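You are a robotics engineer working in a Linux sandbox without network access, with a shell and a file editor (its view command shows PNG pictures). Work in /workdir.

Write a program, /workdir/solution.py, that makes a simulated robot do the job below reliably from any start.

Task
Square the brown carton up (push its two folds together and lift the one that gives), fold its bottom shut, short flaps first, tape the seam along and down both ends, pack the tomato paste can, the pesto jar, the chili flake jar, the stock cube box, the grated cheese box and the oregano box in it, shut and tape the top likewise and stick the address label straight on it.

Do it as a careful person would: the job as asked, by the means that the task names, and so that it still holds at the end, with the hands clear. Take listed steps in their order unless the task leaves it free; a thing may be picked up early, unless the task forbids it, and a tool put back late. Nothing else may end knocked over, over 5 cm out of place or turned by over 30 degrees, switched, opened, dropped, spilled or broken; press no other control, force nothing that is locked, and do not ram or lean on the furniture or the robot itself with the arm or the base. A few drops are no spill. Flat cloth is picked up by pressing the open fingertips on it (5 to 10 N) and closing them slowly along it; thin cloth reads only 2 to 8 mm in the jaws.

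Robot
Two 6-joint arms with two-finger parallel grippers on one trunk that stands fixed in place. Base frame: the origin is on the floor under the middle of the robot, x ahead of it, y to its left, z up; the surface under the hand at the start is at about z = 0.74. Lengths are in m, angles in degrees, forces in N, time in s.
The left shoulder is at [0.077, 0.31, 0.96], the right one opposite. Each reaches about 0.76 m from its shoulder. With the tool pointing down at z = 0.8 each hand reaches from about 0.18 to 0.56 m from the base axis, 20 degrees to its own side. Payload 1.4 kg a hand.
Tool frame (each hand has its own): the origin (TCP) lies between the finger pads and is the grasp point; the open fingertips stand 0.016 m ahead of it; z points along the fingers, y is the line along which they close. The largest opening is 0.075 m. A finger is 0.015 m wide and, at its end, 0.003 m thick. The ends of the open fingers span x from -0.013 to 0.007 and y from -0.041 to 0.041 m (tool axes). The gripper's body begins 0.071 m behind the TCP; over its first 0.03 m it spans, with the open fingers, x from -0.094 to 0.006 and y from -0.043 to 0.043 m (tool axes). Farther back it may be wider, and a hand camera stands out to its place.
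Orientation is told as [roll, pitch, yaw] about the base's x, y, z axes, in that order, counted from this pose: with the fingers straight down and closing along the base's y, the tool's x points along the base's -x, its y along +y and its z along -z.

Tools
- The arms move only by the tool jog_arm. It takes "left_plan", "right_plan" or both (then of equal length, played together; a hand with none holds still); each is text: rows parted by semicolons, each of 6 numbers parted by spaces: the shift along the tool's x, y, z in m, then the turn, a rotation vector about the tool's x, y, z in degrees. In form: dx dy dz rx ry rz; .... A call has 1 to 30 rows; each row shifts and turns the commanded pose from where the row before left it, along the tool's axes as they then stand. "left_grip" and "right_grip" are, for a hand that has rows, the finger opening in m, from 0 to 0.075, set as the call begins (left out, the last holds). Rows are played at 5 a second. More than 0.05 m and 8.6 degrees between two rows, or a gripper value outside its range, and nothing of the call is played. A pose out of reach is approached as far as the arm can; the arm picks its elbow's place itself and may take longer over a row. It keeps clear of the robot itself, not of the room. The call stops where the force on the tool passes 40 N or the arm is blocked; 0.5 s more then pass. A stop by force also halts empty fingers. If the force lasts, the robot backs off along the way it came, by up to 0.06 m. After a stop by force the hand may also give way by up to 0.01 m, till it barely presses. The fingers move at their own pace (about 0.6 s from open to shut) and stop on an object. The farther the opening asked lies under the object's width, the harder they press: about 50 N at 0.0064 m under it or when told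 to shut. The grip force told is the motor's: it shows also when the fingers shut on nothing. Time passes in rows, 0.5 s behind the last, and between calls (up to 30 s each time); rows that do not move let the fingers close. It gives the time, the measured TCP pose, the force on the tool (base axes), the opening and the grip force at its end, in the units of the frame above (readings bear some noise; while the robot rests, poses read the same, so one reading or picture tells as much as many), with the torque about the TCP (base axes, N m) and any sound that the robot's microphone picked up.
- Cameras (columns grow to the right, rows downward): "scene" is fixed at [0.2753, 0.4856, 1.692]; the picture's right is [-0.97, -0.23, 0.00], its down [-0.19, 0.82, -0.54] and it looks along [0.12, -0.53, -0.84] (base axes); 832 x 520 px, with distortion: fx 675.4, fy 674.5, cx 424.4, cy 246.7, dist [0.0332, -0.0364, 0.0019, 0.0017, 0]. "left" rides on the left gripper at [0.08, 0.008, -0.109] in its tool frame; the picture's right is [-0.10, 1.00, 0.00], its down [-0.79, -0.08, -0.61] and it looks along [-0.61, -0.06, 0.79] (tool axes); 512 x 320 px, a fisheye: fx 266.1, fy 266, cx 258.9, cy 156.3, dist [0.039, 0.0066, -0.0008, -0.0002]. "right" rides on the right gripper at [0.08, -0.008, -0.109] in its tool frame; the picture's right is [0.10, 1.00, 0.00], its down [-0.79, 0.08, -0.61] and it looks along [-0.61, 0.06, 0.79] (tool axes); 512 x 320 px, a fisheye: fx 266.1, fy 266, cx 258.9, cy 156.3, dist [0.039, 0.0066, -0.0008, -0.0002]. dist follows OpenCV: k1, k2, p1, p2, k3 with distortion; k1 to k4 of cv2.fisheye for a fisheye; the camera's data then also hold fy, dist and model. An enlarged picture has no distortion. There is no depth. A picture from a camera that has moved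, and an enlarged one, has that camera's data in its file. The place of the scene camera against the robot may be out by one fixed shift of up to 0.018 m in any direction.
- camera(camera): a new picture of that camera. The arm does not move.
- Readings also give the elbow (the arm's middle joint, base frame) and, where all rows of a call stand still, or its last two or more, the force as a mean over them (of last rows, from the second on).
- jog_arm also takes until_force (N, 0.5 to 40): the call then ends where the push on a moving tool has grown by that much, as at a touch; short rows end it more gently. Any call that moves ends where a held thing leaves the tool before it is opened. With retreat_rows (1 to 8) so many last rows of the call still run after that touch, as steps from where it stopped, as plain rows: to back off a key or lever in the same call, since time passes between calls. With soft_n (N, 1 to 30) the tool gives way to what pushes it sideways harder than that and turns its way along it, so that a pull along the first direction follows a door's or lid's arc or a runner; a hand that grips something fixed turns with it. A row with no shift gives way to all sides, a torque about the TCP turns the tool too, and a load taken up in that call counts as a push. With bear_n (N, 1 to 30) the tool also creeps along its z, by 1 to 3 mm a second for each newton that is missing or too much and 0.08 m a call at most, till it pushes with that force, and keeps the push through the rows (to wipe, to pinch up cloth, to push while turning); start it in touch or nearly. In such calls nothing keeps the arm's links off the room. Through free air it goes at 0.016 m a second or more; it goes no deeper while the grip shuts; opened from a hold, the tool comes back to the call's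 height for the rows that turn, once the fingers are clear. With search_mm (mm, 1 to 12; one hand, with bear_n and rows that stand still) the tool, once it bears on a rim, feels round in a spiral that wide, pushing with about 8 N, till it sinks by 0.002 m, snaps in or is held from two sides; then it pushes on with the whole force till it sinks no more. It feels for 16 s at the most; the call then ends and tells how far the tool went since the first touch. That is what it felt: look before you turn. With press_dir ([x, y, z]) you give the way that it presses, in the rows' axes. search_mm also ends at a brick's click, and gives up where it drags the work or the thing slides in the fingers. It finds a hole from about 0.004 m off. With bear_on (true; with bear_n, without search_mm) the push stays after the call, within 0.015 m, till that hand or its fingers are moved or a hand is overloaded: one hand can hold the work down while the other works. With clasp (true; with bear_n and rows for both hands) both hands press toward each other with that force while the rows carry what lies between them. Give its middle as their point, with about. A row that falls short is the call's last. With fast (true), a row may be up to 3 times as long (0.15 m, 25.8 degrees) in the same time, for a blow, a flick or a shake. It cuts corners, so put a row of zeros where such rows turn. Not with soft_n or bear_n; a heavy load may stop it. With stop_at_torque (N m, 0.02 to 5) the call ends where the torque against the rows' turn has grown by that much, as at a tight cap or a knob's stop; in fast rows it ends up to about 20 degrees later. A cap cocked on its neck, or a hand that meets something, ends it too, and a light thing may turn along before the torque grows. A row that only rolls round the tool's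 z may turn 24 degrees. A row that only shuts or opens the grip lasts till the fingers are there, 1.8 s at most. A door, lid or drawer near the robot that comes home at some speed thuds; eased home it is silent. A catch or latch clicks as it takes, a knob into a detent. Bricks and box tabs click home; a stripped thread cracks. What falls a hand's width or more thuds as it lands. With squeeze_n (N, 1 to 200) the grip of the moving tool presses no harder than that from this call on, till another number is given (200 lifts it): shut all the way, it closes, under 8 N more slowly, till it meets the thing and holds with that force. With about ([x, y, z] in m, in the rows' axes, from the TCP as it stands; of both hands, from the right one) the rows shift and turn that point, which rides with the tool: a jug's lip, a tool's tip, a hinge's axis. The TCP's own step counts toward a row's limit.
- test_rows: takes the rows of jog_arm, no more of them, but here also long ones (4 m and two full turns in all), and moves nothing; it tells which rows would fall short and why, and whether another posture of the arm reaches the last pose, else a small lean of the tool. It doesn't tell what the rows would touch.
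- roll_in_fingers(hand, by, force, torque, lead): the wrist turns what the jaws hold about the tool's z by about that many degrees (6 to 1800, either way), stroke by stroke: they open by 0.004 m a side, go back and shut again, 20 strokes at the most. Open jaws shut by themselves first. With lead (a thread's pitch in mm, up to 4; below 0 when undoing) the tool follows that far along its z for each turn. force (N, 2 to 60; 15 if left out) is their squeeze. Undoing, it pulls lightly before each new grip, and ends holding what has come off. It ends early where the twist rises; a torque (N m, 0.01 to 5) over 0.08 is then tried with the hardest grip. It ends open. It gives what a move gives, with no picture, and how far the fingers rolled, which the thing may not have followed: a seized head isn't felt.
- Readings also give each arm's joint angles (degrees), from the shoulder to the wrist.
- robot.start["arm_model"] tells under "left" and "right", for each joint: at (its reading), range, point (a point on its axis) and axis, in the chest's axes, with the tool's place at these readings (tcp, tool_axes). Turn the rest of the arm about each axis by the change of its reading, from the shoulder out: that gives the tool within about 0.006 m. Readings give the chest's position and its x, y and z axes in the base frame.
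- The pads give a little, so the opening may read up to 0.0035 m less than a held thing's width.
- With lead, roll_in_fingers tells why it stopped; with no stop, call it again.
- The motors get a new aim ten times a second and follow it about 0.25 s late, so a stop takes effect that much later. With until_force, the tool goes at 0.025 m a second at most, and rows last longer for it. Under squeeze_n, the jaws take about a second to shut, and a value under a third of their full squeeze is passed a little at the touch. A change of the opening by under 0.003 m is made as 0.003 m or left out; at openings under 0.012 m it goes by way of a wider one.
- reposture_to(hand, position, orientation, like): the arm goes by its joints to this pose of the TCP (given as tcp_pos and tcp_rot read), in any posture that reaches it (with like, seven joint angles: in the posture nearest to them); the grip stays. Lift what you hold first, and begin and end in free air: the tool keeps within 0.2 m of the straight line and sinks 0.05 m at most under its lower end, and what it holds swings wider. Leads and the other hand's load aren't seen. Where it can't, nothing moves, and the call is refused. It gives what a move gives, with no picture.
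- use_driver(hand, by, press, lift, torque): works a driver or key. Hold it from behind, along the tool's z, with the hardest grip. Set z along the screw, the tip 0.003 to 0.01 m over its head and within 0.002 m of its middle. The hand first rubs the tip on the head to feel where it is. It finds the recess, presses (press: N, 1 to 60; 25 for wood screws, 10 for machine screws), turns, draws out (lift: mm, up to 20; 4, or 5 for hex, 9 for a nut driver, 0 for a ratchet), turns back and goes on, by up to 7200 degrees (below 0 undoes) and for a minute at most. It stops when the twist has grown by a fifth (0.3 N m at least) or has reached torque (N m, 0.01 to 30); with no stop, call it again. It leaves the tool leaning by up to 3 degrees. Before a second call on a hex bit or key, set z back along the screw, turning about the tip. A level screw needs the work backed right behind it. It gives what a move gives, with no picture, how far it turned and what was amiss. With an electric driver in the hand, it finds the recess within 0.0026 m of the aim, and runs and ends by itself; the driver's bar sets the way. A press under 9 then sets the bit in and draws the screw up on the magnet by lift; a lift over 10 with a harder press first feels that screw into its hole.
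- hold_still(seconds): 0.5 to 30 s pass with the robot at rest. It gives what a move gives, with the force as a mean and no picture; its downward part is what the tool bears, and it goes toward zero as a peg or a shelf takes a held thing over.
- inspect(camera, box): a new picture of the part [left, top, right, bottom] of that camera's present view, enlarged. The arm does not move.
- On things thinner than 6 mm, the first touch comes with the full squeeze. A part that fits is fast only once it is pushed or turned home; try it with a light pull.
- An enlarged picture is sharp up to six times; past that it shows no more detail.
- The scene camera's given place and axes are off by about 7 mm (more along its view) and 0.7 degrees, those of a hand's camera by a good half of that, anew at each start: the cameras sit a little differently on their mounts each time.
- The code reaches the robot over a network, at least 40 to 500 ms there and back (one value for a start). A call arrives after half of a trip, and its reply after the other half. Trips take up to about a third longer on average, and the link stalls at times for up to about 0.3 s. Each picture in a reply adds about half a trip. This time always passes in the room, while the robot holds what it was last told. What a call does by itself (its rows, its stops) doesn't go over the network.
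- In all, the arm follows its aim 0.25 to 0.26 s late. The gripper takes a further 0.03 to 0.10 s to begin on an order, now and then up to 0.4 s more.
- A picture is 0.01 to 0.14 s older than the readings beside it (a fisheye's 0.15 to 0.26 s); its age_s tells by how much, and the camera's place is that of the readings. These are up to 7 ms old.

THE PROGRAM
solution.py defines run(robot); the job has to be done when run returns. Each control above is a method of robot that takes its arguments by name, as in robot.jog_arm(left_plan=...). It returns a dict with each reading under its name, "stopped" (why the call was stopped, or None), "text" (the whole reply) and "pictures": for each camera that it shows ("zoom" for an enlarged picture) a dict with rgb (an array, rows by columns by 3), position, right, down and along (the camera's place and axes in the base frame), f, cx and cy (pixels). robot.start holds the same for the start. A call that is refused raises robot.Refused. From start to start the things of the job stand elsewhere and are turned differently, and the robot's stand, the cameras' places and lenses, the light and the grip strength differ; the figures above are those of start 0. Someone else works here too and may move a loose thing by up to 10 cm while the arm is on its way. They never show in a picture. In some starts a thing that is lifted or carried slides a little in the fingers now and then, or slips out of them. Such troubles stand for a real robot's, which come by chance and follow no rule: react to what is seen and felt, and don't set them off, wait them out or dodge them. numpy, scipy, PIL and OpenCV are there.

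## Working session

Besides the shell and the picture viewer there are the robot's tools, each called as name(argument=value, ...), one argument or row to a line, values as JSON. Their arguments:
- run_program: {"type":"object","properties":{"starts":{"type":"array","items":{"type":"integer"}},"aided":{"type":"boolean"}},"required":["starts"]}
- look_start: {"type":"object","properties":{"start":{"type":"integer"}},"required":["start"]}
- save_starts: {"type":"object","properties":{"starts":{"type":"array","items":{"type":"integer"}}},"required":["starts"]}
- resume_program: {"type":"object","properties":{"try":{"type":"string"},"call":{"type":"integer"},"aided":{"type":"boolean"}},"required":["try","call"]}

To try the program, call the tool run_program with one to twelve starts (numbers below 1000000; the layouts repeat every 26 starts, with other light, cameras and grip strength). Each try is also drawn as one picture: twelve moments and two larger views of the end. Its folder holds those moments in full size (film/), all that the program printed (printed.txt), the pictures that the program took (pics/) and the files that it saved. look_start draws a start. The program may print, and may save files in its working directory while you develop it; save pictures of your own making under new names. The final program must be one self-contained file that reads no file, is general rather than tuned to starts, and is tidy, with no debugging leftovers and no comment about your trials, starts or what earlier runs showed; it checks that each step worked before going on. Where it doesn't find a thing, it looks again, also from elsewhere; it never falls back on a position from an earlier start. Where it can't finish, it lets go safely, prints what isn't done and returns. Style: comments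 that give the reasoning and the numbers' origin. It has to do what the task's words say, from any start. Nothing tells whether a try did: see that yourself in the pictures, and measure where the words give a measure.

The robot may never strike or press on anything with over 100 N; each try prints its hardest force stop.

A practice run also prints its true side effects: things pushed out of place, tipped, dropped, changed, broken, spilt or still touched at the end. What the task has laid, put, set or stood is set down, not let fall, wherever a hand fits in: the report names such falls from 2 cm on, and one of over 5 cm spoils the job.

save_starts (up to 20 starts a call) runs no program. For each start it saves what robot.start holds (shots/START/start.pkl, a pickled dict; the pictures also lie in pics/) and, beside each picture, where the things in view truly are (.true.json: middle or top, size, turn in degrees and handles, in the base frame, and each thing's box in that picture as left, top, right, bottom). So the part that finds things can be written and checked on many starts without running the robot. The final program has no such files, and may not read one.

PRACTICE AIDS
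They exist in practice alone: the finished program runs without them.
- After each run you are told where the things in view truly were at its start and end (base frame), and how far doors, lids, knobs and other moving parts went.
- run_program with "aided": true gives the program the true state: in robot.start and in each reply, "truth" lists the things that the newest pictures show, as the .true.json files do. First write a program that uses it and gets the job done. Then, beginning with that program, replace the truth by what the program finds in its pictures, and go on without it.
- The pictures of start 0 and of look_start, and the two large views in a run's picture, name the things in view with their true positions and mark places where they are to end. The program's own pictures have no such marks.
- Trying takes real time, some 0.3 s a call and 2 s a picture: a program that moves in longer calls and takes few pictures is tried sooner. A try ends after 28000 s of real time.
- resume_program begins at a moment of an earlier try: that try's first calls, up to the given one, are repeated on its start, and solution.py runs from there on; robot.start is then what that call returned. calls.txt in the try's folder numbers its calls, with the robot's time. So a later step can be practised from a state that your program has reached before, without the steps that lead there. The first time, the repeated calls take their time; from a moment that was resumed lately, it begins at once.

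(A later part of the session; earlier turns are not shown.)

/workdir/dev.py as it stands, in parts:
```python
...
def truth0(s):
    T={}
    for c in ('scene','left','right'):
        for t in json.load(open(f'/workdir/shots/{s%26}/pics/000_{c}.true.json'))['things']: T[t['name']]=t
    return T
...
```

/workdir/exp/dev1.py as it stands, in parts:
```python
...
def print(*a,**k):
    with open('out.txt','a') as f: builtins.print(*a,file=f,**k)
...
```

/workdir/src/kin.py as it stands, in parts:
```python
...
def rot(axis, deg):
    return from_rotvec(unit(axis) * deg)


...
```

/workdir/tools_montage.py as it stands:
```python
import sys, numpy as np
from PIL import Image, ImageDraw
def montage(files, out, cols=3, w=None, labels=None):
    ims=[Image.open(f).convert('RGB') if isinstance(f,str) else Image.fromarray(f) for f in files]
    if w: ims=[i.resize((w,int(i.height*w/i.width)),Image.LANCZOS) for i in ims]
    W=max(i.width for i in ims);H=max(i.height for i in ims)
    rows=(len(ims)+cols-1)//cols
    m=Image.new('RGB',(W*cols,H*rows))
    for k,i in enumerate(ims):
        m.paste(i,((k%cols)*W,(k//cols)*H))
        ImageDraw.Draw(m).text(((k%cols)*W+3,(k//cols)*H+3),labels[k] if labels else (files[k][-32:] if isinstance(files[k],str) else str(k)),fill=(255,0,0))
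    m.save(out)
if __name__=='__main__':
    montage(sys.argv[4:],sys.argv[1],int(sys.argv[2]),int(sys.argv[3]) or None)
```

```bash
cd /workdir; cat src/see.py src/job.py
```

```text
FLAT = 2.3                          # degrees the flat carton's walls stand open by themselves
APEXES = vec([0.007, -0.039, 0.016], [0.007, 0.039, 0.016])     # the open fingers' corners nearest the camera


def looking(arm, target, direction, distance, roll, above=14.0):
    """Tool pose whose camera sees the target `above` degrees over its axis, clear of the fingers.

    roll turns the picture; at 0 its lower edge is the one away from the robot.
    """
    d = unit(direction)
    down = rot(d, roll) @ unit(X + Z - d * np.dot(X + Z, d))
    R = np.column_stack([np.cross(down, d), down, d]) @ rot(X, -above)
    return pose(np.asarray(target) - distance * d, R) @ inv(arm.mount)


def looks_at(arm, target, obstacles, distances, tilt=40, rolls=150, count=500):
    """Reachable, free poses that see the target from up to `tilt` degrees off the vertical."""
    rng, poses = np.random.default_rng(1), []
    for _ in range(count):
        direction = rot(Z, rng.uniform(0, 360)) @ rot(Y, tilt * math.sqrt(rng.uniform())) @ -Z
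        T = looking(arm, target, direction, rng.uniform(*distances), rng.uniform(-rolls, rolls))
        if arm.margin(T) > 5 and clearance(arm.balls(T), obstacles) > 0.035:
            poses.append(T)
    return poses


def spread_out(hand, poses, count):
    """Those of the poses that differ most in their joint angles, in an order that makes a short way."""
    q = np.array([inverse(hand, T) for T in poses]) * vec(2, 2, 1.5, 1, 1, 0.6)
    chosen = [int(np.argmin(np.linalg.norm(q - np.median(q, 0), axis=1)))]
    while len(chosen) < min(count, len(poses)):
        chosen.append(int(np.argmax(cdist(q, q[chosen]).min(1))))
    order = min(itertools.permutations(chosen), key=lambda o: np.abs(np.diff(q[list(o)], axis=0)).max(1).sum())
    return [poses[i] for i in order]


class Grid:
    """A level raster over the table, on which pictures are laid as if seen from straight above."""

    def __init__(self, low, high, cell):
        self.low, self.cell = np.asarray(low, float), cell
        self.xy = np.stack(np.meshgrid(*(np.arange(a, b, cell) for a, b in zip(low, high)), indexing='ij'), -1)

    def lay(self, view, height):
        """The colours at that height, and where the view shows them."""
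        pixels = view.project(np.dstack([self.xy, np.full(self.xy.shape[:2], height)]))
        return view.sample(pixels, view.smooth), view.visible(pixels)

    def match(self, image, template, angles):
        """Best score and x, y, angle of a template(x, y) laid over the image."""
        half = int(0.26 / self.cell)
        xy = np.stack(np.meshgrid(*[np.arange(-half, half + 1) * self.cell] * 2, indexing='ij'), -1)
        best = (-np.inf, None)
        for angle in angles:
            local = xy @ rot(Z, angle)[:2, :2]
            kernel = template(local[..., 0], local[..., 1]).astype(np.float32)
            score = cv2.filter2D(image.astype(np.float32), -1, kernel / np.abs(kernel).sum(), borderType=cv2.BORDER_CONSTANT)
            i = np.unravel_index(np.argmax(score), score.shape)
            if score[i] > best[0]:
                best = (score[i], vec(*self.xy[i], angle))
        return best


def warmth(colour):
    return np.log((colour[..., 0] + 8) / (colour[..., 2] + 8))


def rectangle(x, y, length, width):
    return (np.abs(x) < length / 2) & (np.abs(y) < width / 2)


def find_flat_carton(views):
    """Rough x, y, angle of the flat carton's front wall: the one big brown rectangle on the table."""
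    grid = Grid((0.15, -0.6), (0.8, 0.45), 0.005)
    votes, seen = 0.0, 0.0
    for view in views:
        colour, visible = grid.lay(view, TABLE + 0.008)
        votes, seen = votes + visible * np.where(warmth(colour) > 0.6, 1.0, -1.0), seen + visible
    size = HEIGHT + 2 * FLAP, LENGTH + WIDTH
    score, (x, y, angle) = grid.match(votes / np.maximum(seen, 1), lambda a, b: 2.0 * rectangle(a, b, *size)
                                      - rectangle(a, b, size[0] + 0.06, size[1] + 0.06), range(-48, 49, 3))
    if score < 0.5:
        raise Trouble('no flat carton in view')
    return vec(*(vec(x, y) + WIDTH / 2 * rot(Z, angle)[:2, 1]), angle)


def fingertips(views, guesses):
    """Pixels of the two open fingertips; they stay dark in all views while the background changes."""
    pale = np.max([v.smooth.max(2) for v in views], 0)
    tips = []
    for u, v in np.rint(guesses).astype(int):
        window = cv2.resize(pale[v - 30:v + 40, u - 34:u + 34], None, fx=4, fy=4)
        level = (np.percentile(window[-60:], 10) + np.median(window[:40])) / 2
        _, parts = cv2.connectedComponents((window < level).astype(np.uint8))
        rows, columns = np.nonzero(parts == np.bincount(parts[-1][parts[-1] > 0]).argmax())
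        tips.append((u - 34.4 + columns[rows < rows.min() + 20].mean() / 4, v - 30.5 + rows.min() / 4))
    return np.array(tips)


def calibrate(bot, views, place):
    """Fit both arms' errors and the flat carton's place to the hand cameras' views of its outline.

    The fingertips, seen in the same views, tie each camera to its fingers.
    """
    own = {h: [v for v in views if v.hand == h] for h in HANDS}
    tips = {h: fingertips(own[h], own[h][0].project(APEXES, bot.arms[h].mount)) for h in HANDS}

    def errors(x):
        return {LEFT: x[3:21], RIGHT: x[21:]}

    def model(x):
        return carton_panels(lying(*x[:3]), FLAT), [bot.arms[v.hand].camera(v.q, errors(x)[v.hand]) for v in views]

    def tip_misfit(x):
        return np.concatenate([(own[h][0].project(APEXES, bot.arms[h].mount @ small_pose(e[12:])) - tips[h]).ravel()
                               for h, e in errors(x).items()]) / 0.7

    # Each view is first placed by itself, for the readings may be six degrees out.
    panels, alone = carton_panels(lying(*place), FLAT), []
    for view in views:
        x, _, share = fit_outline([view], lambda x: (panels, [view.T @ small_pose(x)]), np.zeros(6),
                                  [0.012] * 3 + [3.0] * 3, (45, 20, 10, 5, 3))
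        if share[0] > 0.5:
            points = placed(panels, *outline(view, view.T @ small_pose(x), panels, 0.03)[:2])
            alone.append((view, points, view.project(points, view.T @ small_pose(x))))
    x0, sigma = np.r_[place, ERROR_MEAN, ERROR_MEAN], np.r_[0.03, 0.03, 5.0, ERROR_SPREAD, ERROR_SPREAD]

    def rough_misfit(u):
        x = x0 + sigma * u
        moved = lying(*x[:3]) @ inv(lying(*place))
        return np.concatenate([u, tip_misfit(x)] + [
            (v.project(apply(moved, points), bot.arms[v.hand].camera(v.q, errors(x)[v.hand])) - pixels).ravel() / 5
            for v, points, pixels in alone])

    x = x0 + sigma * least_squares(rough_misfit, np.zeros(len(x0)), loss='soft_l1', max_nfev=12).x
    x, _, shares = fit_outline(views, model, x0, sigma, (8, 4, 3), extra=tip_misfit, start=x)
    if min(np.median([s for s, v in zip(shares, views) if v.hand == h]) for h in HANDS) < 0.5:
        raise Trouble('the views of the flat carton do not fit together')
    for hand, error in errors(x).items():
        arm = bot.arms[hand]
        arm.error = error
        arm.goal = Key(arm.tool())
    for view in views:
        view.T = bot.arms[view.hand].camera(view.q)
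    return x[:3]


HALF = vec(LENGTH / 2 + BOARD, WIDTH / 2 + BOARD, HEIGHT / 2 + BOARD / 2)     # of the shut carton, outside
REACH_OUT = HEIGHT / 2 + FLAP                                                 # middle to an open long flap's edge
BOTTOM, TOP = -1, 1
SET = 0.655                         # share of a fold beyond 10 degrees that a crease keeps
CREASE = 1.6                        # N m that a metre of crease takes to fold
# The robot's own shelf and mast.
TRUNK = [box((0.02, 0, 0.86), (0.25, 0.76, 0.07)), box((0.0, 0, 1.3), (0.09, 0.09, 0.9))]
TABLE_TOP = box((0.6, 0, TABLE - 0.02), (0.9, 2.0, 0.04))


def standing(x, y, phi, end_up):
    """Pose of the carton with that end up: on its open top flaps, or on its taped bottom."""
    height = REACH_OUT if end_up == BOTTOM else HALF[2]
    return pose([x, y, TABLE + height], rot(Z, phi) @ np.column_stack([Y, -end_up * X, end_up * Z]))


def heading(T):
    """Angle of the carton's length against the base's y."""
    return math.degrees(math.atan2(-T[0, 0], T[1, 0]))


class Job:
    def __init__(self, robot):
        self.bot = Bot(robot)
        self.arms = self.bot.arms
        self.carton, self.shear, self.flaps = None, FLAT, {}
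        self.things = {}            # name: box of everything else that stands on the table
        self.table_edge = None

    def panels(self):
        return carton_panels(self.carton, self.shear, self.flaps)

    def around(self, *but):
        """All that the arms must keep clear of, except the carton and the things named."""
        return TRUNK + [TABLE_TOP] + [b for name, b in self.things.items() if name not in but]

    def travel(self, goals, grips=None, rest=0):
        self.bot.travel(goals, self.around() + self.panels(), grips, rest=rest)

    def park(self, *hands):
        self.travel({h: pose([0.3, 0.4 * SIDE[h], 1.06], rot(Z, 10 * SIDE[h]) @ rot(Y, -30) @ DOWN) for h in hands})

    # ---- looking round ----

    def survey(self):
        """Calibrate the arms on the flat carton."""
        bot = self.bot
        # Till things are found, keep over all that may stand on the table and short of the instruction card.
        unknown = TRUNK + [box((0.6, 0, 0.79), (0.9, 2.0, 0.1)), box((0.82, 0, 0.95), (0.4, 1.2, 0.4))]
        place = find_flat_carton([bot.picture(camera, bot.reply) for camera in ('scene', LEFT, RIGHT)])
        middle = apply(lying(*place), (-WIDTH / 2, -WIDTH / 2, 0))
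        rest = {h: pose([0.3, 0.42 * SIDE[h], 1.06], rot(Z, 10 * SIDE[h]) @ rot(Y, -30) @ DOWN) for h in HANDS}
        views = []
        bot.travel(rest, unknown, {h: OPEN for h in HANDS})
        for hand, arm in self.arms.items():
            poses = [T for T in looks_at(arm, middle, unknown, (0.27, 0.4))
                     if apart(arm.balls(T), self.arms[OTHER[hand]].balls()) > 0.05]
            for T in spread_out(hand, poses, 6):
                bot.travel({hand: T}, unknown, rest=2)
                views.append(bot.picture(hand))
            bot.travel({hand: rest[hand]}, unknown)
        self.carton = lying(*calibrate(bot, views, find_flat_carton(views)))
        return views

    # ---- squaring up ----

    def square_up(self, x, y):
        """Push the folds together, lift the right one, and crease the walls beyond square so that they stay."""
        bot = self.bot
        start = vec(*self.carton[:2, 3], heading(self.carton))
        # The left hand pushes with the back of its shut fingers; the right one, open, takes its fold
        # between the fingers, to push with the outer one and later to press on top with the inner one.
        at = {LEFT: vec(0.001, -0.003, 0.016), RIGHT: vec(0.001, -OPEN / 2, 0.016)}
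        floor, felt = {h: TABLE for h in HANDS}, {h: 0.0 for h in HANDS}

        def keys(place, angle, heights, out=0.0, force=0.0):
            Q, a = rot(Z, place[2]), math.radians(angle)
            u, middle = Q @ Y, vec(place[0], place[1], 0)
            lean = WIDTH * (Z * math.sin(a) - u * math.cos(a))
            points = {LEFT: middle + LENGTH / 2 * u, RIGHT: middle - LENGTH / 2 * u + lean - WIDTH * math.sin(math.radians(FLAT)) * Z}
            tilt = {LEFT: -20 - 0.5 * max(angle - 50, 0), RIGHT: 10}
            push = {LEFT: -u, RIGHT: unit(LENGTH * u - lean) if angle > 10 else u}
            return {h: key_at(points[h] + (SIDE[h] * out + felt[h]) * u + (floor[h] + heights[h]) * Z,
                              Q @ rot(X, tilt[h]) @ DOWN, at[h], force * push[h]) for h in HANDS}

        def go(*moments, **options):
            bot.move({h: [m[h] for m in moments] for h in HANDS}, **options)

        def level(height):
            return {h: height for h in HANDS}

        def tip(hand):
            return apply(self.arms[hand].tool(), at[hand])

        self.travel({h: k.T for h, k in keys(start, FLAT, level(0.05), 0.009).items()}, {LEFT: 0.0, RIGHT: OPEN})
        go(keys(start, FLAT, level(0.008), 0.009))
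        go(keys(start, FLAT, level(-0.005), 0.009), step=0.004)
        floor.update({h: tip(h)[2] for h in HANDS})
        print('floor', floor)
        # The right fold stands 7 to 14 mm over the table; a fingertip higher than 9 mm slips over it.
        for right, most in ((5.5, 15), (4, 19), (7, 22)):
            heights = {LEFT: 0.0005, RIGHT: right / 1000}
            # Force without contact would swing the soft wrists up and over the folds, so touch them first.
            go(keys(start, FLAT, heights, 0.009), keys(start, FLAT, heights, -0.01), step=0.004)
            for hand, key in keys(start, FLAT, heights).items():
                felt[hand] += (tip(hand) - apply(key.T, key.at)) @ key.T[:3, 1]
            go(*[keys(start, FLAT, heights, -0.008 * (1 - force / 8), force) for force in (2, 4, 6, 8)])
            span = np.linalg.norm(tip(LEFT) - tip(RIGHT))
            print(felt, span, self.told())
            rise = [keys(start, angle, heights, 0, force) for angle, force in
                    ((7.4, 8), (7.4, most), (10, most), (14, most - 3), (19, 10), (25, 8), (30, 7))]
            for k in rise:
                go(k, step=0.005)
                print(span - np.linalg.norm(tip(LEFT) - tip(RIGHT)), self.told())
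            # At 30 degrees the folds are 13.5 mm nearer each other.
            if span - np.linalg.norm(tip(LEFT) - tip(RIGHT)) > 0.007:
                break
            go(keys(start, FLAT, heights, 0, 7), keys(start, FLAT, heights), keys(start, FLAT, heights, 0.009), step=0.01)
        else:
            raise Trouble('neither fold gives')
        goal = vec(x, y, 0)
        go(*[keys(start + (goal - start) * np.clip((angle - 30) / 55, 0, 1), angle, heights, 0, 5)
             for angle in (40, 50, 60, 70, 80, 88)], step=0.015)
        print(self.told())
        self.carton, self.shear = lying(*goal), 90.0
        self.crease(9)

    def crease(self, seconds):
        """Shear the lying carton on to its creases' stop at 135 degrees and hold it there.

        Friction under the right hand's inner fingertip draws the upper wall along, so nothing has to
        hold the carton back.  The creases take a set with time: after nine seconds they spring back to square.
        """
        bot, arm = self.bot, self.arms[RIGHT]
        Q = rot(Z, heading(self.carton))
        u, at = Q @ Y, vec(0.001, OPEN / 2 + 0.0015, 0.016)
        top = apply(arm.tool(), at) * [1, 1, 0] + (TABLE + WIDTH + 2 * BOARD) * Z

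        def key(angle, force, lift=0.0):
            a = math.radians(angle)
            return key_at(top + WIDTH * ((math.sin(a) - 1) * Z - math.cos(a) * u) + lift * Z,
                          Q @ rot(X, max(0, 10 - 0.4 * (angle - 90))) @ DOWN, at, force)

        bot.move({RIGHT: [key(90, 3 * u, 0.006), key(90, 3 * u - 8 * Z)]}, step=0.005)
        left = self.arms[LEFT].goal
        bot.move({LEFT: [eased(left), eased(left, 0.012 * u + 0.02 * Z), eased(left, 0.02 * u + 0.09 * Z)]})
        self.park(LEFT)
        bot.move({RIGHT: [key(a, (3 * u - 8 * Z) * max(0, (130 - a) / 40) - 4 * Z * min(1, (a - 90) / 40))
                          for a in range(95, 141, 5)]})
        print(self.told())
        bot.wait(seconds)
        bot.move({RIGHT: [key(a, NO_FORCE, 0.004) for a in range(135, 89, -5)]})
        bot.move({RIGHT: [pose(arm.goal.T[:3, 3] + 0.03 * Z - 0.02 * u, Q @ rot(Y, -15) @ DOWN)]})
        print(self.told())

    # ---- turning and shifting the carton between the fingertips ----

    def clasp(self, poses, spot, squeeze=5.5, follow=(0.0, 0.3, 0.6)):
        """Take the end walls at `spot` (the carton's y, z) between the fingertips and lead it through the poses."""
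        keys = {}
        for hand, arm in self.arms.items():
            touches = [Touch(apply(T, (SIDE[hand] * HALF[0], *spot)), -SIDE[hand] * T[:3, 0],
                             -SIDE[hand] * squeeze * T[:3, 0], carton_panels(T, 90.0, self.flaps),
                             T[:3, :3] @ poses[0][:3, :3].T) for T in poses]
            keys[hand], merit = fingertip_keys(arm, touches, self.around(), follow, slant=(42, 90))
            print(hand, 'merit', merit, keys[hand][0].T[:3, 2], keys[hand][-1].T[:3, 2], keys[hand][0].at)
            if merit < 0:
                raise Trouble('the %s hand cannot follow the carton' % hand)
        out = {h: SIDE[h] * poses[0][:3, 0] for h in HANDS}
        self.travel({h: eased(keys[h][0], 0.016 * out[h]).T for h in HANDS}, {h: 0.0 for h in HANDS})
        # The walls lean by some millimetres, so close in till the two tips together lag behind their aims.
        for depth in np.arange(0.0, 0.035, 0.005):
            self.bot.move({h: [eased(keys[h][0], -depth * out[h])] for h in HANDS}, step=0.005)
            felt = {h: self.arms[h].miss(keys[h][0]) @ out[h] for h in HANDS}
            if sum(felt.values()) + 2 * depth > 0.007:
                break
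        else:
            raise Trouble('the fingertips met no carton')
        print('felt', felt)
        keys = {h: [Key(shifted(k.T, felt[h] * SIDE[h] * T[:3, 0]), k.force, k.at) for k, T in zip(keys[h], poses)] for h in HANDS}
        self.bot.move({h: keys[h][:1] for h in HANDS})
        for i in range(1, len(poses), self.chunk):
            self.bot.move({h: keys[h][i:i + self.chunk] for h in HANDS}, step=0.012, turn=4)
            print(self.told())
        self.carton = poses[-1]
        self.bot.move({h: [eased(keys[h][-1]), eased(keys[h][-1], 0.016 * SIDE[h] * poses[-1][:3, 0])] for h in HANDS}, step=0.008)

    def tumble(self, x, y, phi, back, up, squeeze=5.5):
        """Tip the carton a quarter turn away from the robot, so that it ends at x, y, turned to phi.

        The tips take it `back` and `up` from its middle.  As they rise, its weight turns it between
        them with its far lower edge trailing on the table; that edge swings through under the tips,
        and as they sink again it takes the carton the rest of the way.
        """
        T = self.carton
        u = T[:3, 0]
        ahead = np.cross(u, Z)
        corners = np.array([apply(F, half * s) for F, half in self.panels() for s in itertools.product((-1, 1), repeat=3)])
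        edge = T[:3, 3] * [1, 1, 0] + TABLE * Z + ahead * ((corners - T[:3, 3]) @ ahead).max()
        spot = T[:3, 3] + up * Z - back * ahead
        over = math.degrees(math.atan2((edge - spot) @ ahead, spot[2] - TABLE))
        held = apply(inv(T), spot)

        def landing(tilt):
            swung = turned(turned(T, u, 90, edge), Z, phi - heading(T), edge)
            return shifted(turned(turned(T, u, tilt, edge), Z, phi - heading(T), edge), vec(x, y, swung[2, 3]) - swung[:3, 3])

        swung = min(90.0, over + 27)
        goal = apply(landing(swung), held)
        poses = []
        for tilt in np.linspace(0, over, 9):
            share = np.clip((tilt - 5) / (over - 5), 0, 1)
            P = turned(turned(T, u, tilt, edge), Z, share * (phi - heading(T)), edge)
            poses.append(shifted(P, (spot + share * (goal - spot) - apply(P, held)) * [1, 1, 0] + 0.007 * share * Z))
        top = apply(poses[-1], held)
        poses += [shifted(landing(swung), top - goal)] + [landing(tilt) for tilt in np.linspace(swung, 90, 1 + int((95 - swung) / 6))]
        self.clasp(poses + [shifted(poses[-1], -0.002 * Z)], held[1:], squeeze)
        self.carton = poses[-1]

    # ---- folding ----

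    def flap_touch(self, wall, end, angle, reach, force=0.0, along=0.0):
        """A push on the outside of a flap folded to that angle, `reach` from its crease."""
        boxes = carton_panels(self.carton, self.shear, {**self.flaps, (wall, end): angle})
        F = boxes[3 * WALLS.index(wall) + (3 + end) // 2][0]
        push = end * F[:3, 1]
        return Touch(apply(F, (along, -end * BOARD / 2, reach - FLAP / 2)), push, force * push, boxes,
                     rot(F[:3, 0], -angle * end))

    def fold(self, walls, end, angle):
        """Fold two opposite flaps in to that angle and let them take a set.

        The empty carton slides, tips and shears at a fraction of the force that a flap needs, so both
        hands push at once, each on the middle of its flap.
        """
        bot, reach = self.bot, 0.066
        if self.flap_touch(walls[0], end, 0, 0).push[1] > 0:
            walls = walls[::-1]
        start = min(self.flaps.get((w, end), 0.0) for w in walls)
        angles = start + (angle - start) * np.linspace(0, 1, 14) ** 1.25
        moments = CREASE * (LENGTH if 'front' in walls else WIDTH) * np.interp(angles - start, (0, 10, 50), (0, 0.65, 1))
        creases = [self.flap_touch(w, end, 0, 0).point for w in walls]
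        fence = pose(np.mean(creases, 0) + 0.17 * Z, axes(Z, x=creases[1] - creases[0])), vec(0.001, 0.1, 0.15)
        keys, touches = {}, {}
        for hand, wall in zip(HANDS, walls):
            touches[hand] = [self.flap_touch(wall, end, a, reach, m / reach) for a, m in zip(angles, moments)]
            keys[hand], merit = fingertip_keys(self.arms[hand], touches[hand], self.around() + [fence], (0, 0.3, 0.6), slant=(-20, 90), near=0.025)
            print(hand, 'merit', merit, keys[hand][0].T[:3, 2], keys[hand][-1].T[:3, 2])
            if merit < 0:
                raise Trouble('the %s hand cannot follow the %s flap' % (hand, wall))
        self.travel({h: eased(keys[h][0], -0.016 * touches[h][0].push).T for h in HANDS}, {h: 0.0 for h in HANDS})
        bot.steer(keys, report=lambda m: print(m, self.told()))
        bot.wait(12)
        rest = SET * (angle - 10)
        self.flaps.update({(w, end): rest for w in walls})
        back = [i for i, a in enumerate(angles) if a > rest - 12][::-1]
        bot.move({h: [eased(keys[h][i]) for i in back] + [eased(keys[h][back[-1]], -0.016 * touches[h][back[-1]].push)] for h in HANDS})
```

```bash
cd /workdir; cat exp/dev1.py exp/g0.py; echo ------; cat exp/f6.py; echo ------; cat dev.py dry.py show.sh last.sh
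```

```text
# ---------------- dev helpers ----------------
import pickle, builtins, time, copy, re
np.set_printoptions(precision=3,suppress=True,linewidth=170)
def print(*a,**k):
    with open('out.txt','a') as f: builtins.print(*a,file=f,**k)
def mm(v,k=1000): return ','.join('%d'%round(x*k) for x in v)
_call=Bot.call
def _logged(self,name,**k):
    r=_call(self,name,**k); self.n=getattr(self,'n',0)+1
    if not hasattr(self,'truth'): self.truth={t['name']:t for t in self.robot.start.get('truth',[])}
    self.now={t['name']:t for t in r.get('truth',[])}; self.truth.update(self.now)
    for a in r:
        if 'reach' in a or 'short' in a or 'sound' in a or 'heard' in a: print('   !',self.n,a,r[a])
    return r
Bot.call=_logged
def told(self):
    T=self.bot.now; s='%d t%.0f '%(self.bot.n,self.bot.reply['t'])
    if 'brown carton' in T: c=T['brown carton']; s+=f"C{mm(c['centre'])} y{c['yaw']:g} t{c['tilt']} "
    for n,t in sorted(T.items()):
        if 'now' in t and (abs(t['now'])>0.5 or 'wall' in n): s+=''.join(w[0] for w in n.split()[2:])+'=%g '%t['now']
    for h,a in self.arms.items(): s+='| %s d=%s '%(h[0],mm(apply(a.tool(),a.goal.at)-apply(a.goal.T,a.goal.at)))
    return re.sub(r" [blr]w=[0-9.]*","",s)+' sh%.0f'%wall_now(self)
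Job.told=told; Job.chunk=4
def wall_now(self):
    T=self.bot.now
    for n in ('left wall','right wall'):
        if 'brown carton '+n in T: return T['brown carton '+n]['now']
    return 180-T['brown carton back wall']['now'] if 'brown carton back wall' in T else self.shear
Job.wall_now=wall_now
def true_things(job):
    for n,t in job.bot.truth.items():
        if 'size' in t and 'centre' in t and 'carton' not in n and 'label' != n[-5:]:
            job.things[n]=box(t['centre'],t['size'],t['yaw'])
    gx=job.things['goods board'][0][0,3]
    job.things['stand']=(pose([gx+0.24,0,TABLE],rot(Y,25))@pose([0.05,-0.1,0.15]),vec(0.05,0.4,0.2))
def true_carton(job,picture=True,quiet=False):
    if picture: job.bot.call('camera',camera='scene')
    T=job.bot.now; job.shear=wall_now(job); names=[]
    for w in WALLS:
        names.append('brown carton'+('' if w=='front' else ' %s wall'%w))
        for e,n in ((-1,'bottom'),(1,'top')):
            names.append('brown carton %s %s flap'%(w,n))
            if names[-1] in T: job.flaps[w,e]=T[names[-1]]['now']
    def res(x):
        P=carton_panels(job.carton@small_pose(x*[1,1,1,100,100,100]),job.shear,job.flaps)
        return np.concatenate([p[0][:3,3]-T[n]['centre'] for n,p in zip(names,P) if n in T]+[x*1e-3])
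    s=least_squares(res,np.zeros(6)); old=job.carton; job.carton=job.carton@small_pose(s.x*[1,1,1,100,100,100])
    if not quiet: print('true carton',mm(job.carton[:3,3]),'phi %.1f'%heading(job.carton),'moved',mm(job.carton[:3,3]-old[:3,3]),rotvec(job.carton[:3,:3]@old[:3,:3].T).round(1),'res %.4f'%np.abs(s.fun).max(),job.told())
def save(job,name):
    r=job.bot.robot; rep=job.bot.reply; job.bot.robot=None; job.bot.reply={k:v for k,v in rep.items() if k!='pictures'}
    d=dict(job.__dict__); b=dict(d.pop('bot').__dict__); d.pop('arms')
    b['arms']={h:{**a.__dict__,'goal':a.goal.__dict__} for h,a in b['arms'].items()}
    pickle.dump((d,b),open('ck_%s.pkl'%name,'wb')); job.bot.robot=r; job.bot.reply=rep; print('== saved',name,'call',job.bot.n)
def load(robot,run,name):
    d,b=pickle.load(open(f'/workdir/runs/{run}/ck_{name}.pkl','rb'))
    job=Job.__new__(Job); job.__dict__.update(d); job.bot=Bot.__new__(Bot); job.bot.__dict__.update(b); job.bot.robot=robot
    for h,a in b['arms'].items():
        A=Arm.__new__(Arm); A.__dict__.update(a); A.goal=Key(**a['goal']); job.bot.arms[h]=A
    job.arms=job.bot.arms
    return job
def zoom(job,target,size=0.15,cam='scene'):
    V=job.bot.picture(cam); c=V.project(np.asarray(target)); w=V.f[0]*size/np.linalg.norm(V.T[:3,3]-target)
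    w=min(w,V.w/2-1,V.h/2/0.63-1); c=np.clip(c,[w,w*0.63],[V.w-w,V.h-w*0.63])
    return job.bot.call('inspect',camera=cam,box=[int(c[0]-w),int(c[1]-w*0.63),int(c[0]+w),int(c[1]+w*0.63)])
def spy(job,pic=False):
    keep=(job.carton,job.shear,dict(job.flaps)); true_carton(job,pic,True); P=job.panels()
    print(job.told(),'rot',mm(rotvec(job.carton[:3,:3]@keep[0][:3,:3].T),1),'on walls',[mm(apply(inv(P[i][0]),apply(job.arms[h].tool(),job.arms[h].goal.at))) for h,i in ((LEFT,3),(RIGHT,9))])
    job.carton,job.shear,job.flaps=keep
def exerted(arm,at=None):
    at=arm.goal.at if at is None else at
    J=jacobian(arm.hand,arm.q,apply(forward(arm.hand,arm.q),at))[:3]; w=vec(.1,.1,.1,1,1,1)
    tau=STIFFNESS*np.radians(arm.aim-arm.q)
    if arm.weight: tau=tau-arm.weight[0]*jacobian(arm.hand,arm.q,apply(forward(arm.hand,arm.q),arm.weight[1]))[2]
    return np.linalg.lstsq(J.T*w[:,None],tau*w,rcond=None)[0]
def why(arm,keys,touches,obstacles):
    hand=hand_balls(0.0); away=np.linalg.norm(hand[:,:3]-TIP,axis=1)
    for key,t in list(zip(keys,touches))[::max(1,len(keys)//4)]:
        b=arm.balls(key.T,0.0); sp=distances(b[len(LINKS):][:len(hand)],t.boxes)[away>0.012]/np.minimum(away[away>0.012],0.1)
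        print('  q',inverse(arm.hand,key.T).round(0),'cmd margin %.0f spare %.2f'%(arm.margin(key),sp.min()),'obst',mm([clearance(b,[o]) for o in obstacles]),'links %.3f'%clearance(b[:len(LINKS)],t.boxes))
def pushing(arm):
    k=arm.goal; J=jacobian(arm.hand,arm.q,apply(forward(arm.hand,arm.q),k.at))[:3]
    return 'ff %.1f F=%s'%(np.linalg.norm(k.force),mm(exerted(arm),1))
ROLLER=vec(0.189,0.030,-0.006); RR=0.014
GUN=np.array([(x,0,-0.006,0.017) for x in np.arange(-0.095,0.02,0.015)]
    +[(0.085+0.032*math.cos(a),-0.025+0.032*math.sin(a),-0.006+z,0.026) for a in np.radians(range(0,360,36)) for z in (-0.008,0.008)]
    +[(x,y,-0.006+z,r) for x,y,r in ((0.189,0.03,0.014),(0.165,0.02,0.014),(0.18,0.0,0.012)) for z in (-0.018,0,0.018)])
def fold_short(job,end,hold,top=141):
    bot=job.bot; keys={}
    angles=np.linspace(job.flaps.get(('left',end),0),top,12)
    for h in HANDS:
        wall='left' if (job.carton[1,0]>0)==(h==LEFT) else 'right'
        t=[job.flap_touch(wall,end,a,0.06,0,3.5 if i else 0) for i,a in enumerate(angles)]
        u=job.carton[:3,0]*np.sign(job.carton[1,0])
        wallbox=box(job.carton[:3,3]-SIDE[h]*0.3*u+0.2*Z,(1,0.58,0.8),heading(job.carton))
        keys[h],m=fingertip_keys(job.arms[h],t,job.around()+[wallbox],(0,0.3,0.6)); print(h,m,keys[h][0].T[:3,2],keys[h][-1].T[:3,2])
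    job.travel({h:eased(keys[h][0],-0.02*unit(keys[h][1].force)).T for h in HANDS},{h:0 for h in HANDS})
    bot.move(keys); bot.wait(hold); bot.call('camera',camera='scene'); print(job.told())
    back=[i for i,a in enumerate(angles) if a>70][::-1]
    bot.move({h:[eased(keys[h][i]) for i in back]+[eased(keys[h][back[-1]],0.03*Z)] for h in HANDS})
    job.flaps['left',end]=job.flaps['right',end]=85
def fold_long(job,end,gap=0.04,force=5,s0=0.03):
    bot=job.bot; u=job.carton[:3,0]*np.sign(job.carton[1,0]); ahead=np.cross(u,Z)
    far='back' if job.carton[:3,1]@ahead>0 else 'front'; near='front' if far=='back' else 'back'
    angles=[0,10,20,30,38,45,52,60,70,80,90]; lead=[0,10,20,32,45,58,72,84,90,90,90]
    def along(wall,s): return s*np.sign(job.flap_touch(wall,end,0,0.06,1).point@u-job.flap_touch(wall,end,0,0.06,0).point@u)
    t=[job.flap_touch(far,end,a,0.085-gap/2,along(far,s0+0.02),force*min(1,a/40)) for a in angles]
    best=None
    for pitch in range(25,85,5):
      for twist in (0,15,30,45):
        ks=[]
        for a,tt in zip(angles,t):
            s=max(0,1-a/60)
            R=rot(Z,-twist*s)@axes(-Z*math.cos(math.radians(pitch))-u*math.sin(math.radians(pitch)),y=ahead)
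            ks.append(key_at(tt.point,R,vec(0.001,gap/2*np.sign(R[:,1]@ahead),0.016),tt.force))
        m=min(min(job.arms[LEFT].margin(k)/12 for k in ks),2)-abs(pitch-35)/100-twist/200
        if best is None or m>best[0]: best=(m,pitch,twist,ks)
    print('far',best[:3]); kl=best[3]
    tr=[job.flap_touch(near,end,a,0.055,along(near,s0-0.02),force*1.15*min(1,a/40)) for a in lead]
    kr,m=fingertip_keys(job.arms[RIGHT],tr,job.around(),(0,0.3,0.6),avoid=job.arms[LEFT].balls(kl[-1].T,gap)); print('near',m,kr[0].T[:3,2],kr[-1].T[:3,2])
    job.travel({RIGHT:eased(kr[0],-0.015*tr[0].push).T,LEFT:eased(kl[0],-0.012*t[0].push+0.03*Z).T},{LEFT:gap,RIGHT:0})
    print('apart',mm([apart(job.arms[LEFT].balls(a.T,gap),job.arms[RIGHT].balls(b.T)) for a,b in zip(kl,kr)]))
    bot.move({LEFT:[eased(kl[0],-0.012*t[0].push)]})
    for i in range(0,11,4):
        bot.move({RIGHT:kr[i:i+4],LEFT:kl[i:i+4]}); bot.call('camera',camera='scene'); print(job.told())
    k=kl[-1]; k=Key(k.T,-14*Z,vec(0.001,0,0.016)); bot.move({LEFT:[k]})
    bot.move({RIGHT:[eased(kr[-1]),eased(kr[-1],0.04*Z-0.02*u)]}); bot.call('camera',camera='scene'); print(job.told())
    job.flaps[near,end]=job.flaps[far,end]=90
def hold_down(job,end,s=0.0,gap=0.06,force=16,pitch=35):
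    bot=job.bot; u=job.carton[:3,0]*np.sign(job.carton[1,0]); ahead=np.cross(u,Z)
    top=job.carton[:3,3]+0.053*Z+s*u
    R=axes(-Z*math.cos(math.radians(pitch))-u*math.sin(math.radians(pitch)),y=ahead); at=vec(0.007,0,0.016)
    job.travel({LEFT:key_at(top+0.065*Z,R,at).T},{LEFT:gap})
    bot.move({LEFT:[key_at(top+0.04*Z,R,at),key_at(top+0.02*Z,R,at,-force*0.5*Z),key_at(top,R,at,-force*Z)]},step=0.01)
    job.flaps['front',end]=job.flaps['back',end]=90
def gun_key(job,s,h,alpha,force=NO_FORCE,side=0.0):
    u=job.carton[:3,0]*np.sign(job.carton[1,0]); a=math.radians(alpha); ahead=np.cross(u,Z)
    R=axes(ahead,x=-(u*math.cos(a)+Z*math.sin(a)))@job.grasp[:3,:3]
    return key_at(job.carton[:3,3]+s*u+h*Z+side*ahead,R,apply(inv(job.grasp),ROLLER),force)
def take_gun(job,centre,t):
    bot=job.bot; arm=job.arms[RIGHT]; D=job.grasp=pose([0,0,0],rot(Y,-t))
    G=pose(vec(*centre)+vec(0.019,-0.049,-0.006),rot(Z,-90)@DOWN)@D
    job.things.pop('red tape gun',None)
    job.travel({RIGHT:shifted(G,-0.08*G[:3,2])},{RIGHT:0.06})
    bot.move({RIGHT:[G]},step=0.015); bot.move({RIGHT:[G]},{RIGHT:0.0},rest=5); print('gap',arm.gap,bot.reply['right_finger_force'])
    arm.load,arm.weight=np.column_stack([apply(inv(D),GUN[:,:3]),GUN[:,3]]),(4.5,apply(inv(D),vec(0.07,-0.015,-0.006)))
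    bot.move({RIGHT:[shifted(G,0.03*Z),shifted(G,0.12*Z+0.04*Y)]},step=0.01); job.gun_home=G
def extra(job):
    for n,t in job.bot.now.items():
        if 'tape' in n: print('    ',{k:v for k,v in t.items() if k!='box'})
def look_from(job,hand,target,direction,dist,extra_obst=()):
    arm=job.arms[hand]; best=None; d=unit(direction); rng=np.random.default_rng(0); other=job.arms[OTHER[hand]].balls()
    for i in range(1500):
        dd=unit(d+rng.normal(size=3)*0.3); p=target+dd*dist*rng.uniform(0.8,1.3)
        C=pose(p,axes(-dd,x=rng.normal(size=3))@rot(X,-12)); T=C@inv(arm.mount)
        m=arm.margin(T)
        if m<8: continue
        b=arm.balls(T)
        if clearance(b,job.around()+job.panels())<0.02 or apart(b,other)<0.06: continue
        if best is None or dd@d>best[0]: best=(dd@d,T)
    job.travel({hand:best[1]},rest=2)
def gunrep(job,tag=''):
    arm=job.arms[RIGHT]; u=job.carton[:3,0]*np.sign(job.carton[1,0]); ahead=np.cross(u,Z); F=exerted(arm); c=job.bot.now.get('brown carton')
    x=(arm.tool()@inv(job.grasp))[:3,0]
    print(job.bot.n,tag,'at',mm([(apply(arm.tool(),arm.goal.at)-job.carton[:3,3])@d for d in (u,ahead,Z)]),'F %.1f %.1f %.1f'%(F@u,F@ahead,F[2]),'a%.0f lean%.0f yaw%.0f'%(math.degrees(math.atan2(-x[2],-x@u)),*[math.degrees((arm.tool()@inv(job.grasp))[:3,2]@d) for d in (Z,u)]),c and mm(c['centre']),c and c['yaw'])
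def roll(job,keys,normal,trim=None,gain=0.6):
    arm=job.arms[RIGHT]; trim=np.zeros(3) if trim is None else trim
    for k in keys:
        job.bot.move({RIGHT:[Key(shifted(k.T,trim),k.force,k.at)]},step=0.006); gunrep(job)
        m=arm.miss(k); trim=trim-gain*(m-normal*(m@normal)); trim*=min(1,0.035/(np.linalg.norm(trim)+1e-9))
    return trim
def put_gun(job):
    bot=job.bot; arm=job.arms[RIGHT]; G=job.gun_home
    job.travel({RIGHT:shifted(G,0.12*Z+0.04*Y)})
    bot.move({RIGHT:[shifted(G,0.03*Z),shifted(G,0.008*Z)]},step=0.01)
    arm.weight=None; bot.move({RIGHT:[G]},step=0.004); bot.move({RIGHT:[G]},{RIGHT:0.06},rest=4); arm.load=None
    bot.move({RIGHT:[shifted(G,-0.08*G[:3,2])]}); extra(job)
    job.things['gun']=box((0.402,-0.629,0.778),(0.307,0.125,0.058),90)
------
def run(robot):
    job=load(robot,'065_start7','t3'); bot=job.bot; job.chunk=4
    job.flaps['left',-1]=job.flaps['right',-1]=job.flaps['front',-1]=job.flaps['back',-1]=90
    T=job.carton
    job.clasp([blend(T,standing(0.42,-0.11,28,TOP),s) for s in np.linspace(0,1,5)],(0,0.02),8)
    job.park(LEFT,RIGHT); true_carton(job)
    job.fold(('left','right'),TOP,112)
    job.park(LEFT,RIGHT); true_carton(job); zoom(job,job.carton[:3,3]+0.05*Z,0.2); save(job,'short')
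    job.fold(('front','back'),TOP,90)
    job.park(LEFT,RIGHT); true_carton(job); zoom(job,job.carton[:3,3]+0.05*Z,0.2)
------
import sys, os, json, pickle, glob
sys.path.insert(0,'/workdir')
exec(open('/workdir/src/kin.py').read()); exec(open('/workdir/src/cam.py').read())
for _f in ('shape','fit','body','bot','see'): exec(open(f'/workdir/src/{_f}.py').read())
from PIL import Image, ImageDraw
from tools_montage import montage
np.set_printoptions(precision=4,suppress=True,linewidth=170)
def loadview(f):
    d=json.load(open(f[:-4]+'.json')); d['rgb']=np.array(Image.open(f).convert('RGB')); return View(d)
def q6(r,h):
    q=r[h+'_joint angles']; return np.array(q[:2]+q[3:])
def truth0(s):
    T={}
    for c in ('scene','left','right'):
        for t in json.load(open(f'/workdir/shots/{s%26}/pics/000_{c}.true.json'))['things']: T[t['name']]=t
    return T
def last(n=1):
    return sorted(glob.glob('/workdir/runs/*'),key=lambda f:int(os.path.basename(f).split('_')[0]))[-n]

def overlay(V,cam,boxes,scale=1):
    im=cv2.resize(V.rgb,None,fx=scale,fy=scale,interpolation=cv2.INTER_CUBIC).copy()
    o,l,px,n=outline(V,cam,boxes,0.005)
    for p in px: cv2.circle(im,tuple(np.rint((p+0.5)*scale-0.5).astype(int)),1,(0,255,0),-1)
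    return im
def sheet(ims,cols,out='/workdir/tmp/m.png'):
    h=max(i.shape[0] for i in ims); w=max(i.shape[1] for i in ims); rows=-(-len(ims)//cols)
    S=np.zeros((rows*h,cols*w,3),np.uint8)
    for k,i in enumerate(ims): S[k//cols*h:k//cols*h+i.shape[0],k%cols*w:k%cols*w+i.shape[1]]=i
    Image.fromarray(S).save(out)
# dry run: ideal robot, no physics, pictures = start pictures; vision stubbed
import os,sys,pickle,builtins,json,time,numpy as np
os.makedirs('/workdir/tmp/dry',exist_ok=True); os.chdir('/workdir/tmp/dry')
if os.path.exists('out.txt'): os.remove('out.txt')
G={}; exec(compile(open('/workdir/solution.py').read(),'/workdir/solution.py','exec'),G)
s=int(sys.argv[1])%26
start=pickle.load(open(f'/workdir/shots/{s}/start.pkl','rb'))
T={}
for c in ('scene','left','right'):
    for t in json.load(open(f'/workdir/shots/{s}/pics/000_{c}.true.json'))['things']: T[t['name']]=t
if 'goods board' not in T:
    p=np.mean([T[n]['centre'] for n in T if n.endswith(('can','jar','box'))],0); T['goods board']=dict(name='goods board',centre=[p[0],p[1],0.744],size=[0.2,0.29,0.009],yaw=90)
start['truth']=list(T.values())
class R:
    def __getattr__(self,name):
        def f(**k):
            r={'stopped':None,'truth':start['truth'],'pictures':{**start['pictures'],'zoom':start['pictures']['left']}}
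            if name=='jog_arm':
                for h in ('left','right'):
                    for row in k.get(h+'_plan','').split(';'):
                        if row:
                            v=np.array(row.split(),float); assert np.linalg.norm(v[:3])<0.05 and np.linalg.norm(v[3:])<8.6
                            self.T[h]=self.T[h]@G['small_pose'](v)
                    if h+'_grip' in k: self.g[h]=k[h+'_grip']
                self.t+=0.5+0.2*max(k.get(h+'_plan','').count(';')+1 for h in self.T)
            if name in('jog_arm','hold_still'):
                r['t']=self.t
                for h in self.T: r.update({h+'_tcp_pos':self.T[h][:3,3],h+'_tcp_rot':G['axes_to_rpy'](self.T[h][:3,:3]),h+'_finger_gap':self.g[h],h+'_wrist_force':[0,0,0],h+'_finger_force':0})
            return r
        return f
robot=R(); robot.start=start; robot.T={h:G['read_pose'](start,h) for h in ('left','right')}; robot.g={h:0.075 for h in robot.T}; robot.t=0
_load=G['load']
def load(rb,run,name):
    job=_load(rb,run,name); rb.T={h:G['forward'](h,a.aim) for h,a in job.arms.items()}; rb.g={h:a.gap for h,a in job.arms.items()}; start['truth']=list(job.bot.truth.values()); return job
G['load']=load
c=T.get('brown carton')
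if c:
    G['calibrate']=lambda b,v,p:np.array([*c['centre'][:2],c['yaw']+90]); G['find_flat_carton']=lambda v:G['calibrate'](0,0,0)
G['spy']=lambda *a:None; G['true_carton']=lambda job,picture=True:None; G['Job'].wall_now=lambda s:90; G['Job'].told=lambda s:'t%.0f'%robot.t
_tool=G['Arm'].tool
G['Arm'].tool=lambda a,q=None,error=None: a.goal.T if q is None and hasattr(a,'goal') else _tool(a,q,error)
G['Arm'].miss=lambda a,key=None: np.zeros(3)
t=time.time(); G['run'](robot); builtins.print('dry ok, robot time %.0f, cpu %.0f'%(robot.t,time.time()-t))
#!/bin/bash
R=$(/workdir/last.sh ${1:-1}); echo $R; cut -c1-${2:-220} $R/out.txt; tail -4 $R/printed.txt
#!/bin/bash
ls -d /workdir/runs/* | sort -t/ -k4 -n | tail -${1:-1} | head -1
```

View /workdir/start0/pics/000_scene.png

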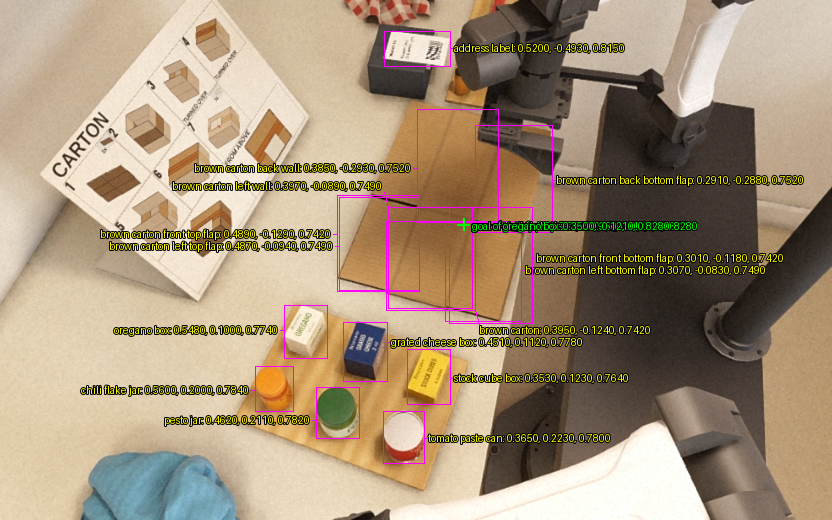

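```bash
cd /workdir; cat > tmp/a1.py <<'E'
exec(open('/workdir/dev.py').read())
G=['tomato paste can','pesto jar','chili flake jar','stock cube box','grated cheese box','oregano box']
for s in range(26):
    T=truth0(s); b=T.get('goods board'); p=T.get('packing board'); l=T.get('address label')
    d=['%3d'%(1000*np.hypot(T[g]['centre'][0]-0.06,T[g]['centre'][1]-0.3)) if g in T else '  -' for g in G]
    if b:
        c=np.array(b['centre'][:2])+np.array([[x,y] for x in(-.1,.1) for y in (-.145,.145)])@rot(Z,b['yaw'])[:2,:2].T
    f=lambda t:'%4d %4d %4d'%(t['centre'][0]*1000,t['centre'][1]*1000,t['yaw']) if t else '      -       '
    print('%2d'%s,'board',f(b),'minx %3d miny %3d'%(c[:,0].min()*1000,c[:,1].min()*1000) if b else ' '*17,'gunb',f(p),'label',f(l),'d',*d)
print({k:v for k,v in truth0(0)['stock cube box'].items()}); print(list(truth0(7)))
E
python3 tmp/a1.py
```

```text
 0 board       -                          gunb       -        label  520 -493  -86 d 314 411 509 342 433 527
 1 board       -                          gunb       -        label  623 -432  -55 d 347 444 540 380 470 563
 2 board       -                          gunb       -        label  614 -492  -85 d 647 551 456 635 537 439
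 3 board       -                          gunb       -        label  620 -287  -73 d 407 501 596 388 486 584
 4 board       -                          gunb       -        label  604 -345  -90 d 529 432 336 523 425 327
 5 board       -                          gunb       -        label  511 -506  -97 d 311 399 492 368 446 530
 6 board  410  332   85 minx 256 miny 219 gunb       -        label  564 -337  -95 d 444 346 248 457 363 271
 7 board       -                          gunb       -        label  608 -493  -89 d 511 418 328 492 394 297
 8 board       -                          gunb       -        label  568 -470  -89 d 584 492 402 561 464 368
 9 board  459  267  -94 minx 307 miny 157 gunb       -        label  573 -378  -72 d 305 403 500 306 403 501
10 board  440  337   92 minx 291 miny 232 gunb       -        label  543 -352  -60 d 480 382 284 485 388 293
11 board       -                          gunb       -        label  625 -458  -74 d 358 454 551 392 481 574
12 board  461  323  -89 minx 314 miny 220 gunb       -        label  554 -370  -80 d 310 406 503 305 402 500
13 board       -                          gunb       -        label  524 -476 -115 d 520 428 340 496 399 303
14 board       -                          gunb       -        label  529 -476  -64 d 519 423 326 514 416 318
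15 board  490  309  -87 minx 339 miny 201 gunb       -        label  617 -352  -86 d 333 431 529 338 434 532
16 board  480  249  -87 minx 329 miny 141 gunb       -        label  635 -377 -104 d 320 417 515 341 434 528
17 board       -                          gunb       -        label  630 -381  -81 d 399 497 594 399 496 594
18 board       -                          gunb       -        label  596 -344  -62 d 312 409 506 309 406 504
19 board  556  313  -91 minx 409 miny 210 gunb       -        label  634 -327  -74 d 404 500 598 397 495 593
20 board       -                          gunb       -        label  604 -494 -112 d 311 406 502 354 440 530
21 board       -                          gunb       -        label  542 -370  -93 d 287 385 483 299 394 490
22 board       -                          gunb       -        label  624 -358  -74 d 395 492 590 392 489 587
23 board  359  336   96 minx 204 miny 221 gunb       -        label  500 -342  -70 d 402 304 208 402 306 209
24 board  415  260  -90 minx 270 miny 159 gunb       -        label  504 -395  -90 d 257 355 453 272 366 461
25 board       -                          gunb       -        label  504 -395  -90 d 257 355 453 272 366 461
{'name': 'stock cube box', 'centre': [0.353, 0.123, 0.764], 'size': [0.066, 0.042, 0.03], 'yaw': -98.0, 'tilt': 0, 'foot_top_z': [0.749, 0.779], 'box': [372, 98, 420, 137]}
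['brown carton', 'tomato paste can', 'brown carton inside', 'pesto jar', 'chili flake jar', 'stock cube box', 'grated cheese box', 'oregano box', 'address label', 'brown carton front bottom flap', 'brown carton left bottom flap', 'brown carton back bottom flap', 'brown carton left wall', 'brown carton back wall', 'brown carton left top flap', 'brown carton front top flap']
```

```bash
cd /workdir; cat > tmp/a1.py <<'E'
exec(open('/workdir/dev.py').read())
G=['tomato paste can','pesto jar','chili flake jar','stock cube box','grated cheese box','oregano box']
for s in range(25):
    T=truth0(s); P=np.array([T[g]['centre'][:2] for g in G]); m=P.mean(0); d=(P[2]+P[5]-P[0]-P[3]); a=math.degrees(math.atan2(d[1],d[0]))
    c=m+np.array([[x,y] for x in(-.145,.145) for y in (-.1,.1)])@rot(Z,a)[:2,:2].T
    C=T.get('brown carton'); g=T.get('red tape gun')
    print('%2d'%s,'board %3d %3d %4d'%(*m*1000,a),'minx %3d miny %3d'%(c[:,0].min()*1000,c[:,1].min()*1000),'carton',C and (C['centre'][:2],C['yaw']+90),'gun',g and (g['centre'][:2],g['yaw']),[n for n in T if 'carton' not in n and n not in G and n!='address label' and 'gun' not in n and 'goods' not in n])
E
python3 tmp/a1.py; grep -h -o "red tape gun[^;]*" runs/0[0-6]*/printed.txt | head -3; ls runs/065_start7 runs/065_start7/pics | head -30
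```

```text
 0 board 456 161   -6 minx 300 miny  45 carton ([0.395, -0.124], -4.0) gun None []
 1 board 506 215    4 minx 354 miny 103 carton ([0.462, -0.07], 7.0) gun None []
 2 board 587 174  174 minx 433 miny  60 carton ([0.483, -0.138], -13.0) gun None []
 3 board 544 384    0 minx 397 miny 282 carton ([0.511, 0.081], -9.0) gun None []
 4 board 486 304 -175 minx 333 miny 192 carton None gun None []
 5 board 464 182   11 minx 301 miny  54 carton ([0.4, -0.092], 28.0) gun None []
 6 board 409 331  175 minx 257 miny 220 carton ([0.431, 0.081], 4.0) gun None []
 7 board 448 189  177 minx 300 miny  84 carton ([0.451, -0.115], 5.0) gun None []
 8 board 521 183 -178 minx 374 miny  80 carton ([0.49, -0.107], -8.0) gun None []
 9 board 458 266   -4 minx 306 miny 155 carton ([0.481, -0.006], 19.0) gun None []
10 board 440 337 -178 minx 292 miny 233 carton ([0.419, 0.063], 25.0) gun None []
11 board 517 214    5 minx 364 miny 102 carton ([0.457, -0.085], -6.0) gun None []
12 board 461 322    0 minx 314 miny 220 carton ([0.463, 0.03], 25.0) gun None []
13 board 451 172  178 minx 303 miny  69 carton ([0.42, -0.121], 35.0) gun None []
14 board 469 220  172 minx 312 miny 102 carton ([0.362, -0.038], 2.0) gun None []
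15 board 489 309    3 minx 339 miny 200 carton ([0.496, 0.046], 9.0) gun None []
16 board 480 249    2 minx 330 miny 141 carton ([0.509, -0.037], -11.0) gun None []
17 board 552 261   -4 minx 400 miny 150 carton ([0.493, 0.009], 8.0) gun None []
18 board 465 310    0 minx 320 miny 210 carton ([0.463, 0.039], 11.0) gun None []
19 board 555 313   -1 minx 407 miny 209 carton ([0.496, 0.062], 1.0) gun None []
20 board 460 171    1 minx 312 miny  66 carton ([0.438, -0.092], 26.0) gun None []
21 board 445 270    0 minx 299 miny 168 carton ([0.427, 0.019], 4.0) gun None []
22 board 548 319    0 minx 402 miny 217 carton None gun None []
23 board 359 336 -173 minx 204 miny 221 carton None gun None []
24 board 415 259    0 minx 270 miny 159 carton ([0.39, 0.01], 0.0) gun None []
red tape gun', 'packing board', 'goods board', 'label feeder']
red tape gun', 'packing board', 'label feeder', 'goods board']
red tape gun', 'packing board', 'goods board']
runs/065_start7:
calls.txt
ck_t2.pkl
ck_t3.pkl
film
film.png
out.txt
pics
printed.txt
solution.py

runs/065_start7/pics:
258_scene.json
258_scene.png
274_scene.json
274_scene.png
290_scene.json
290_scene.png
```

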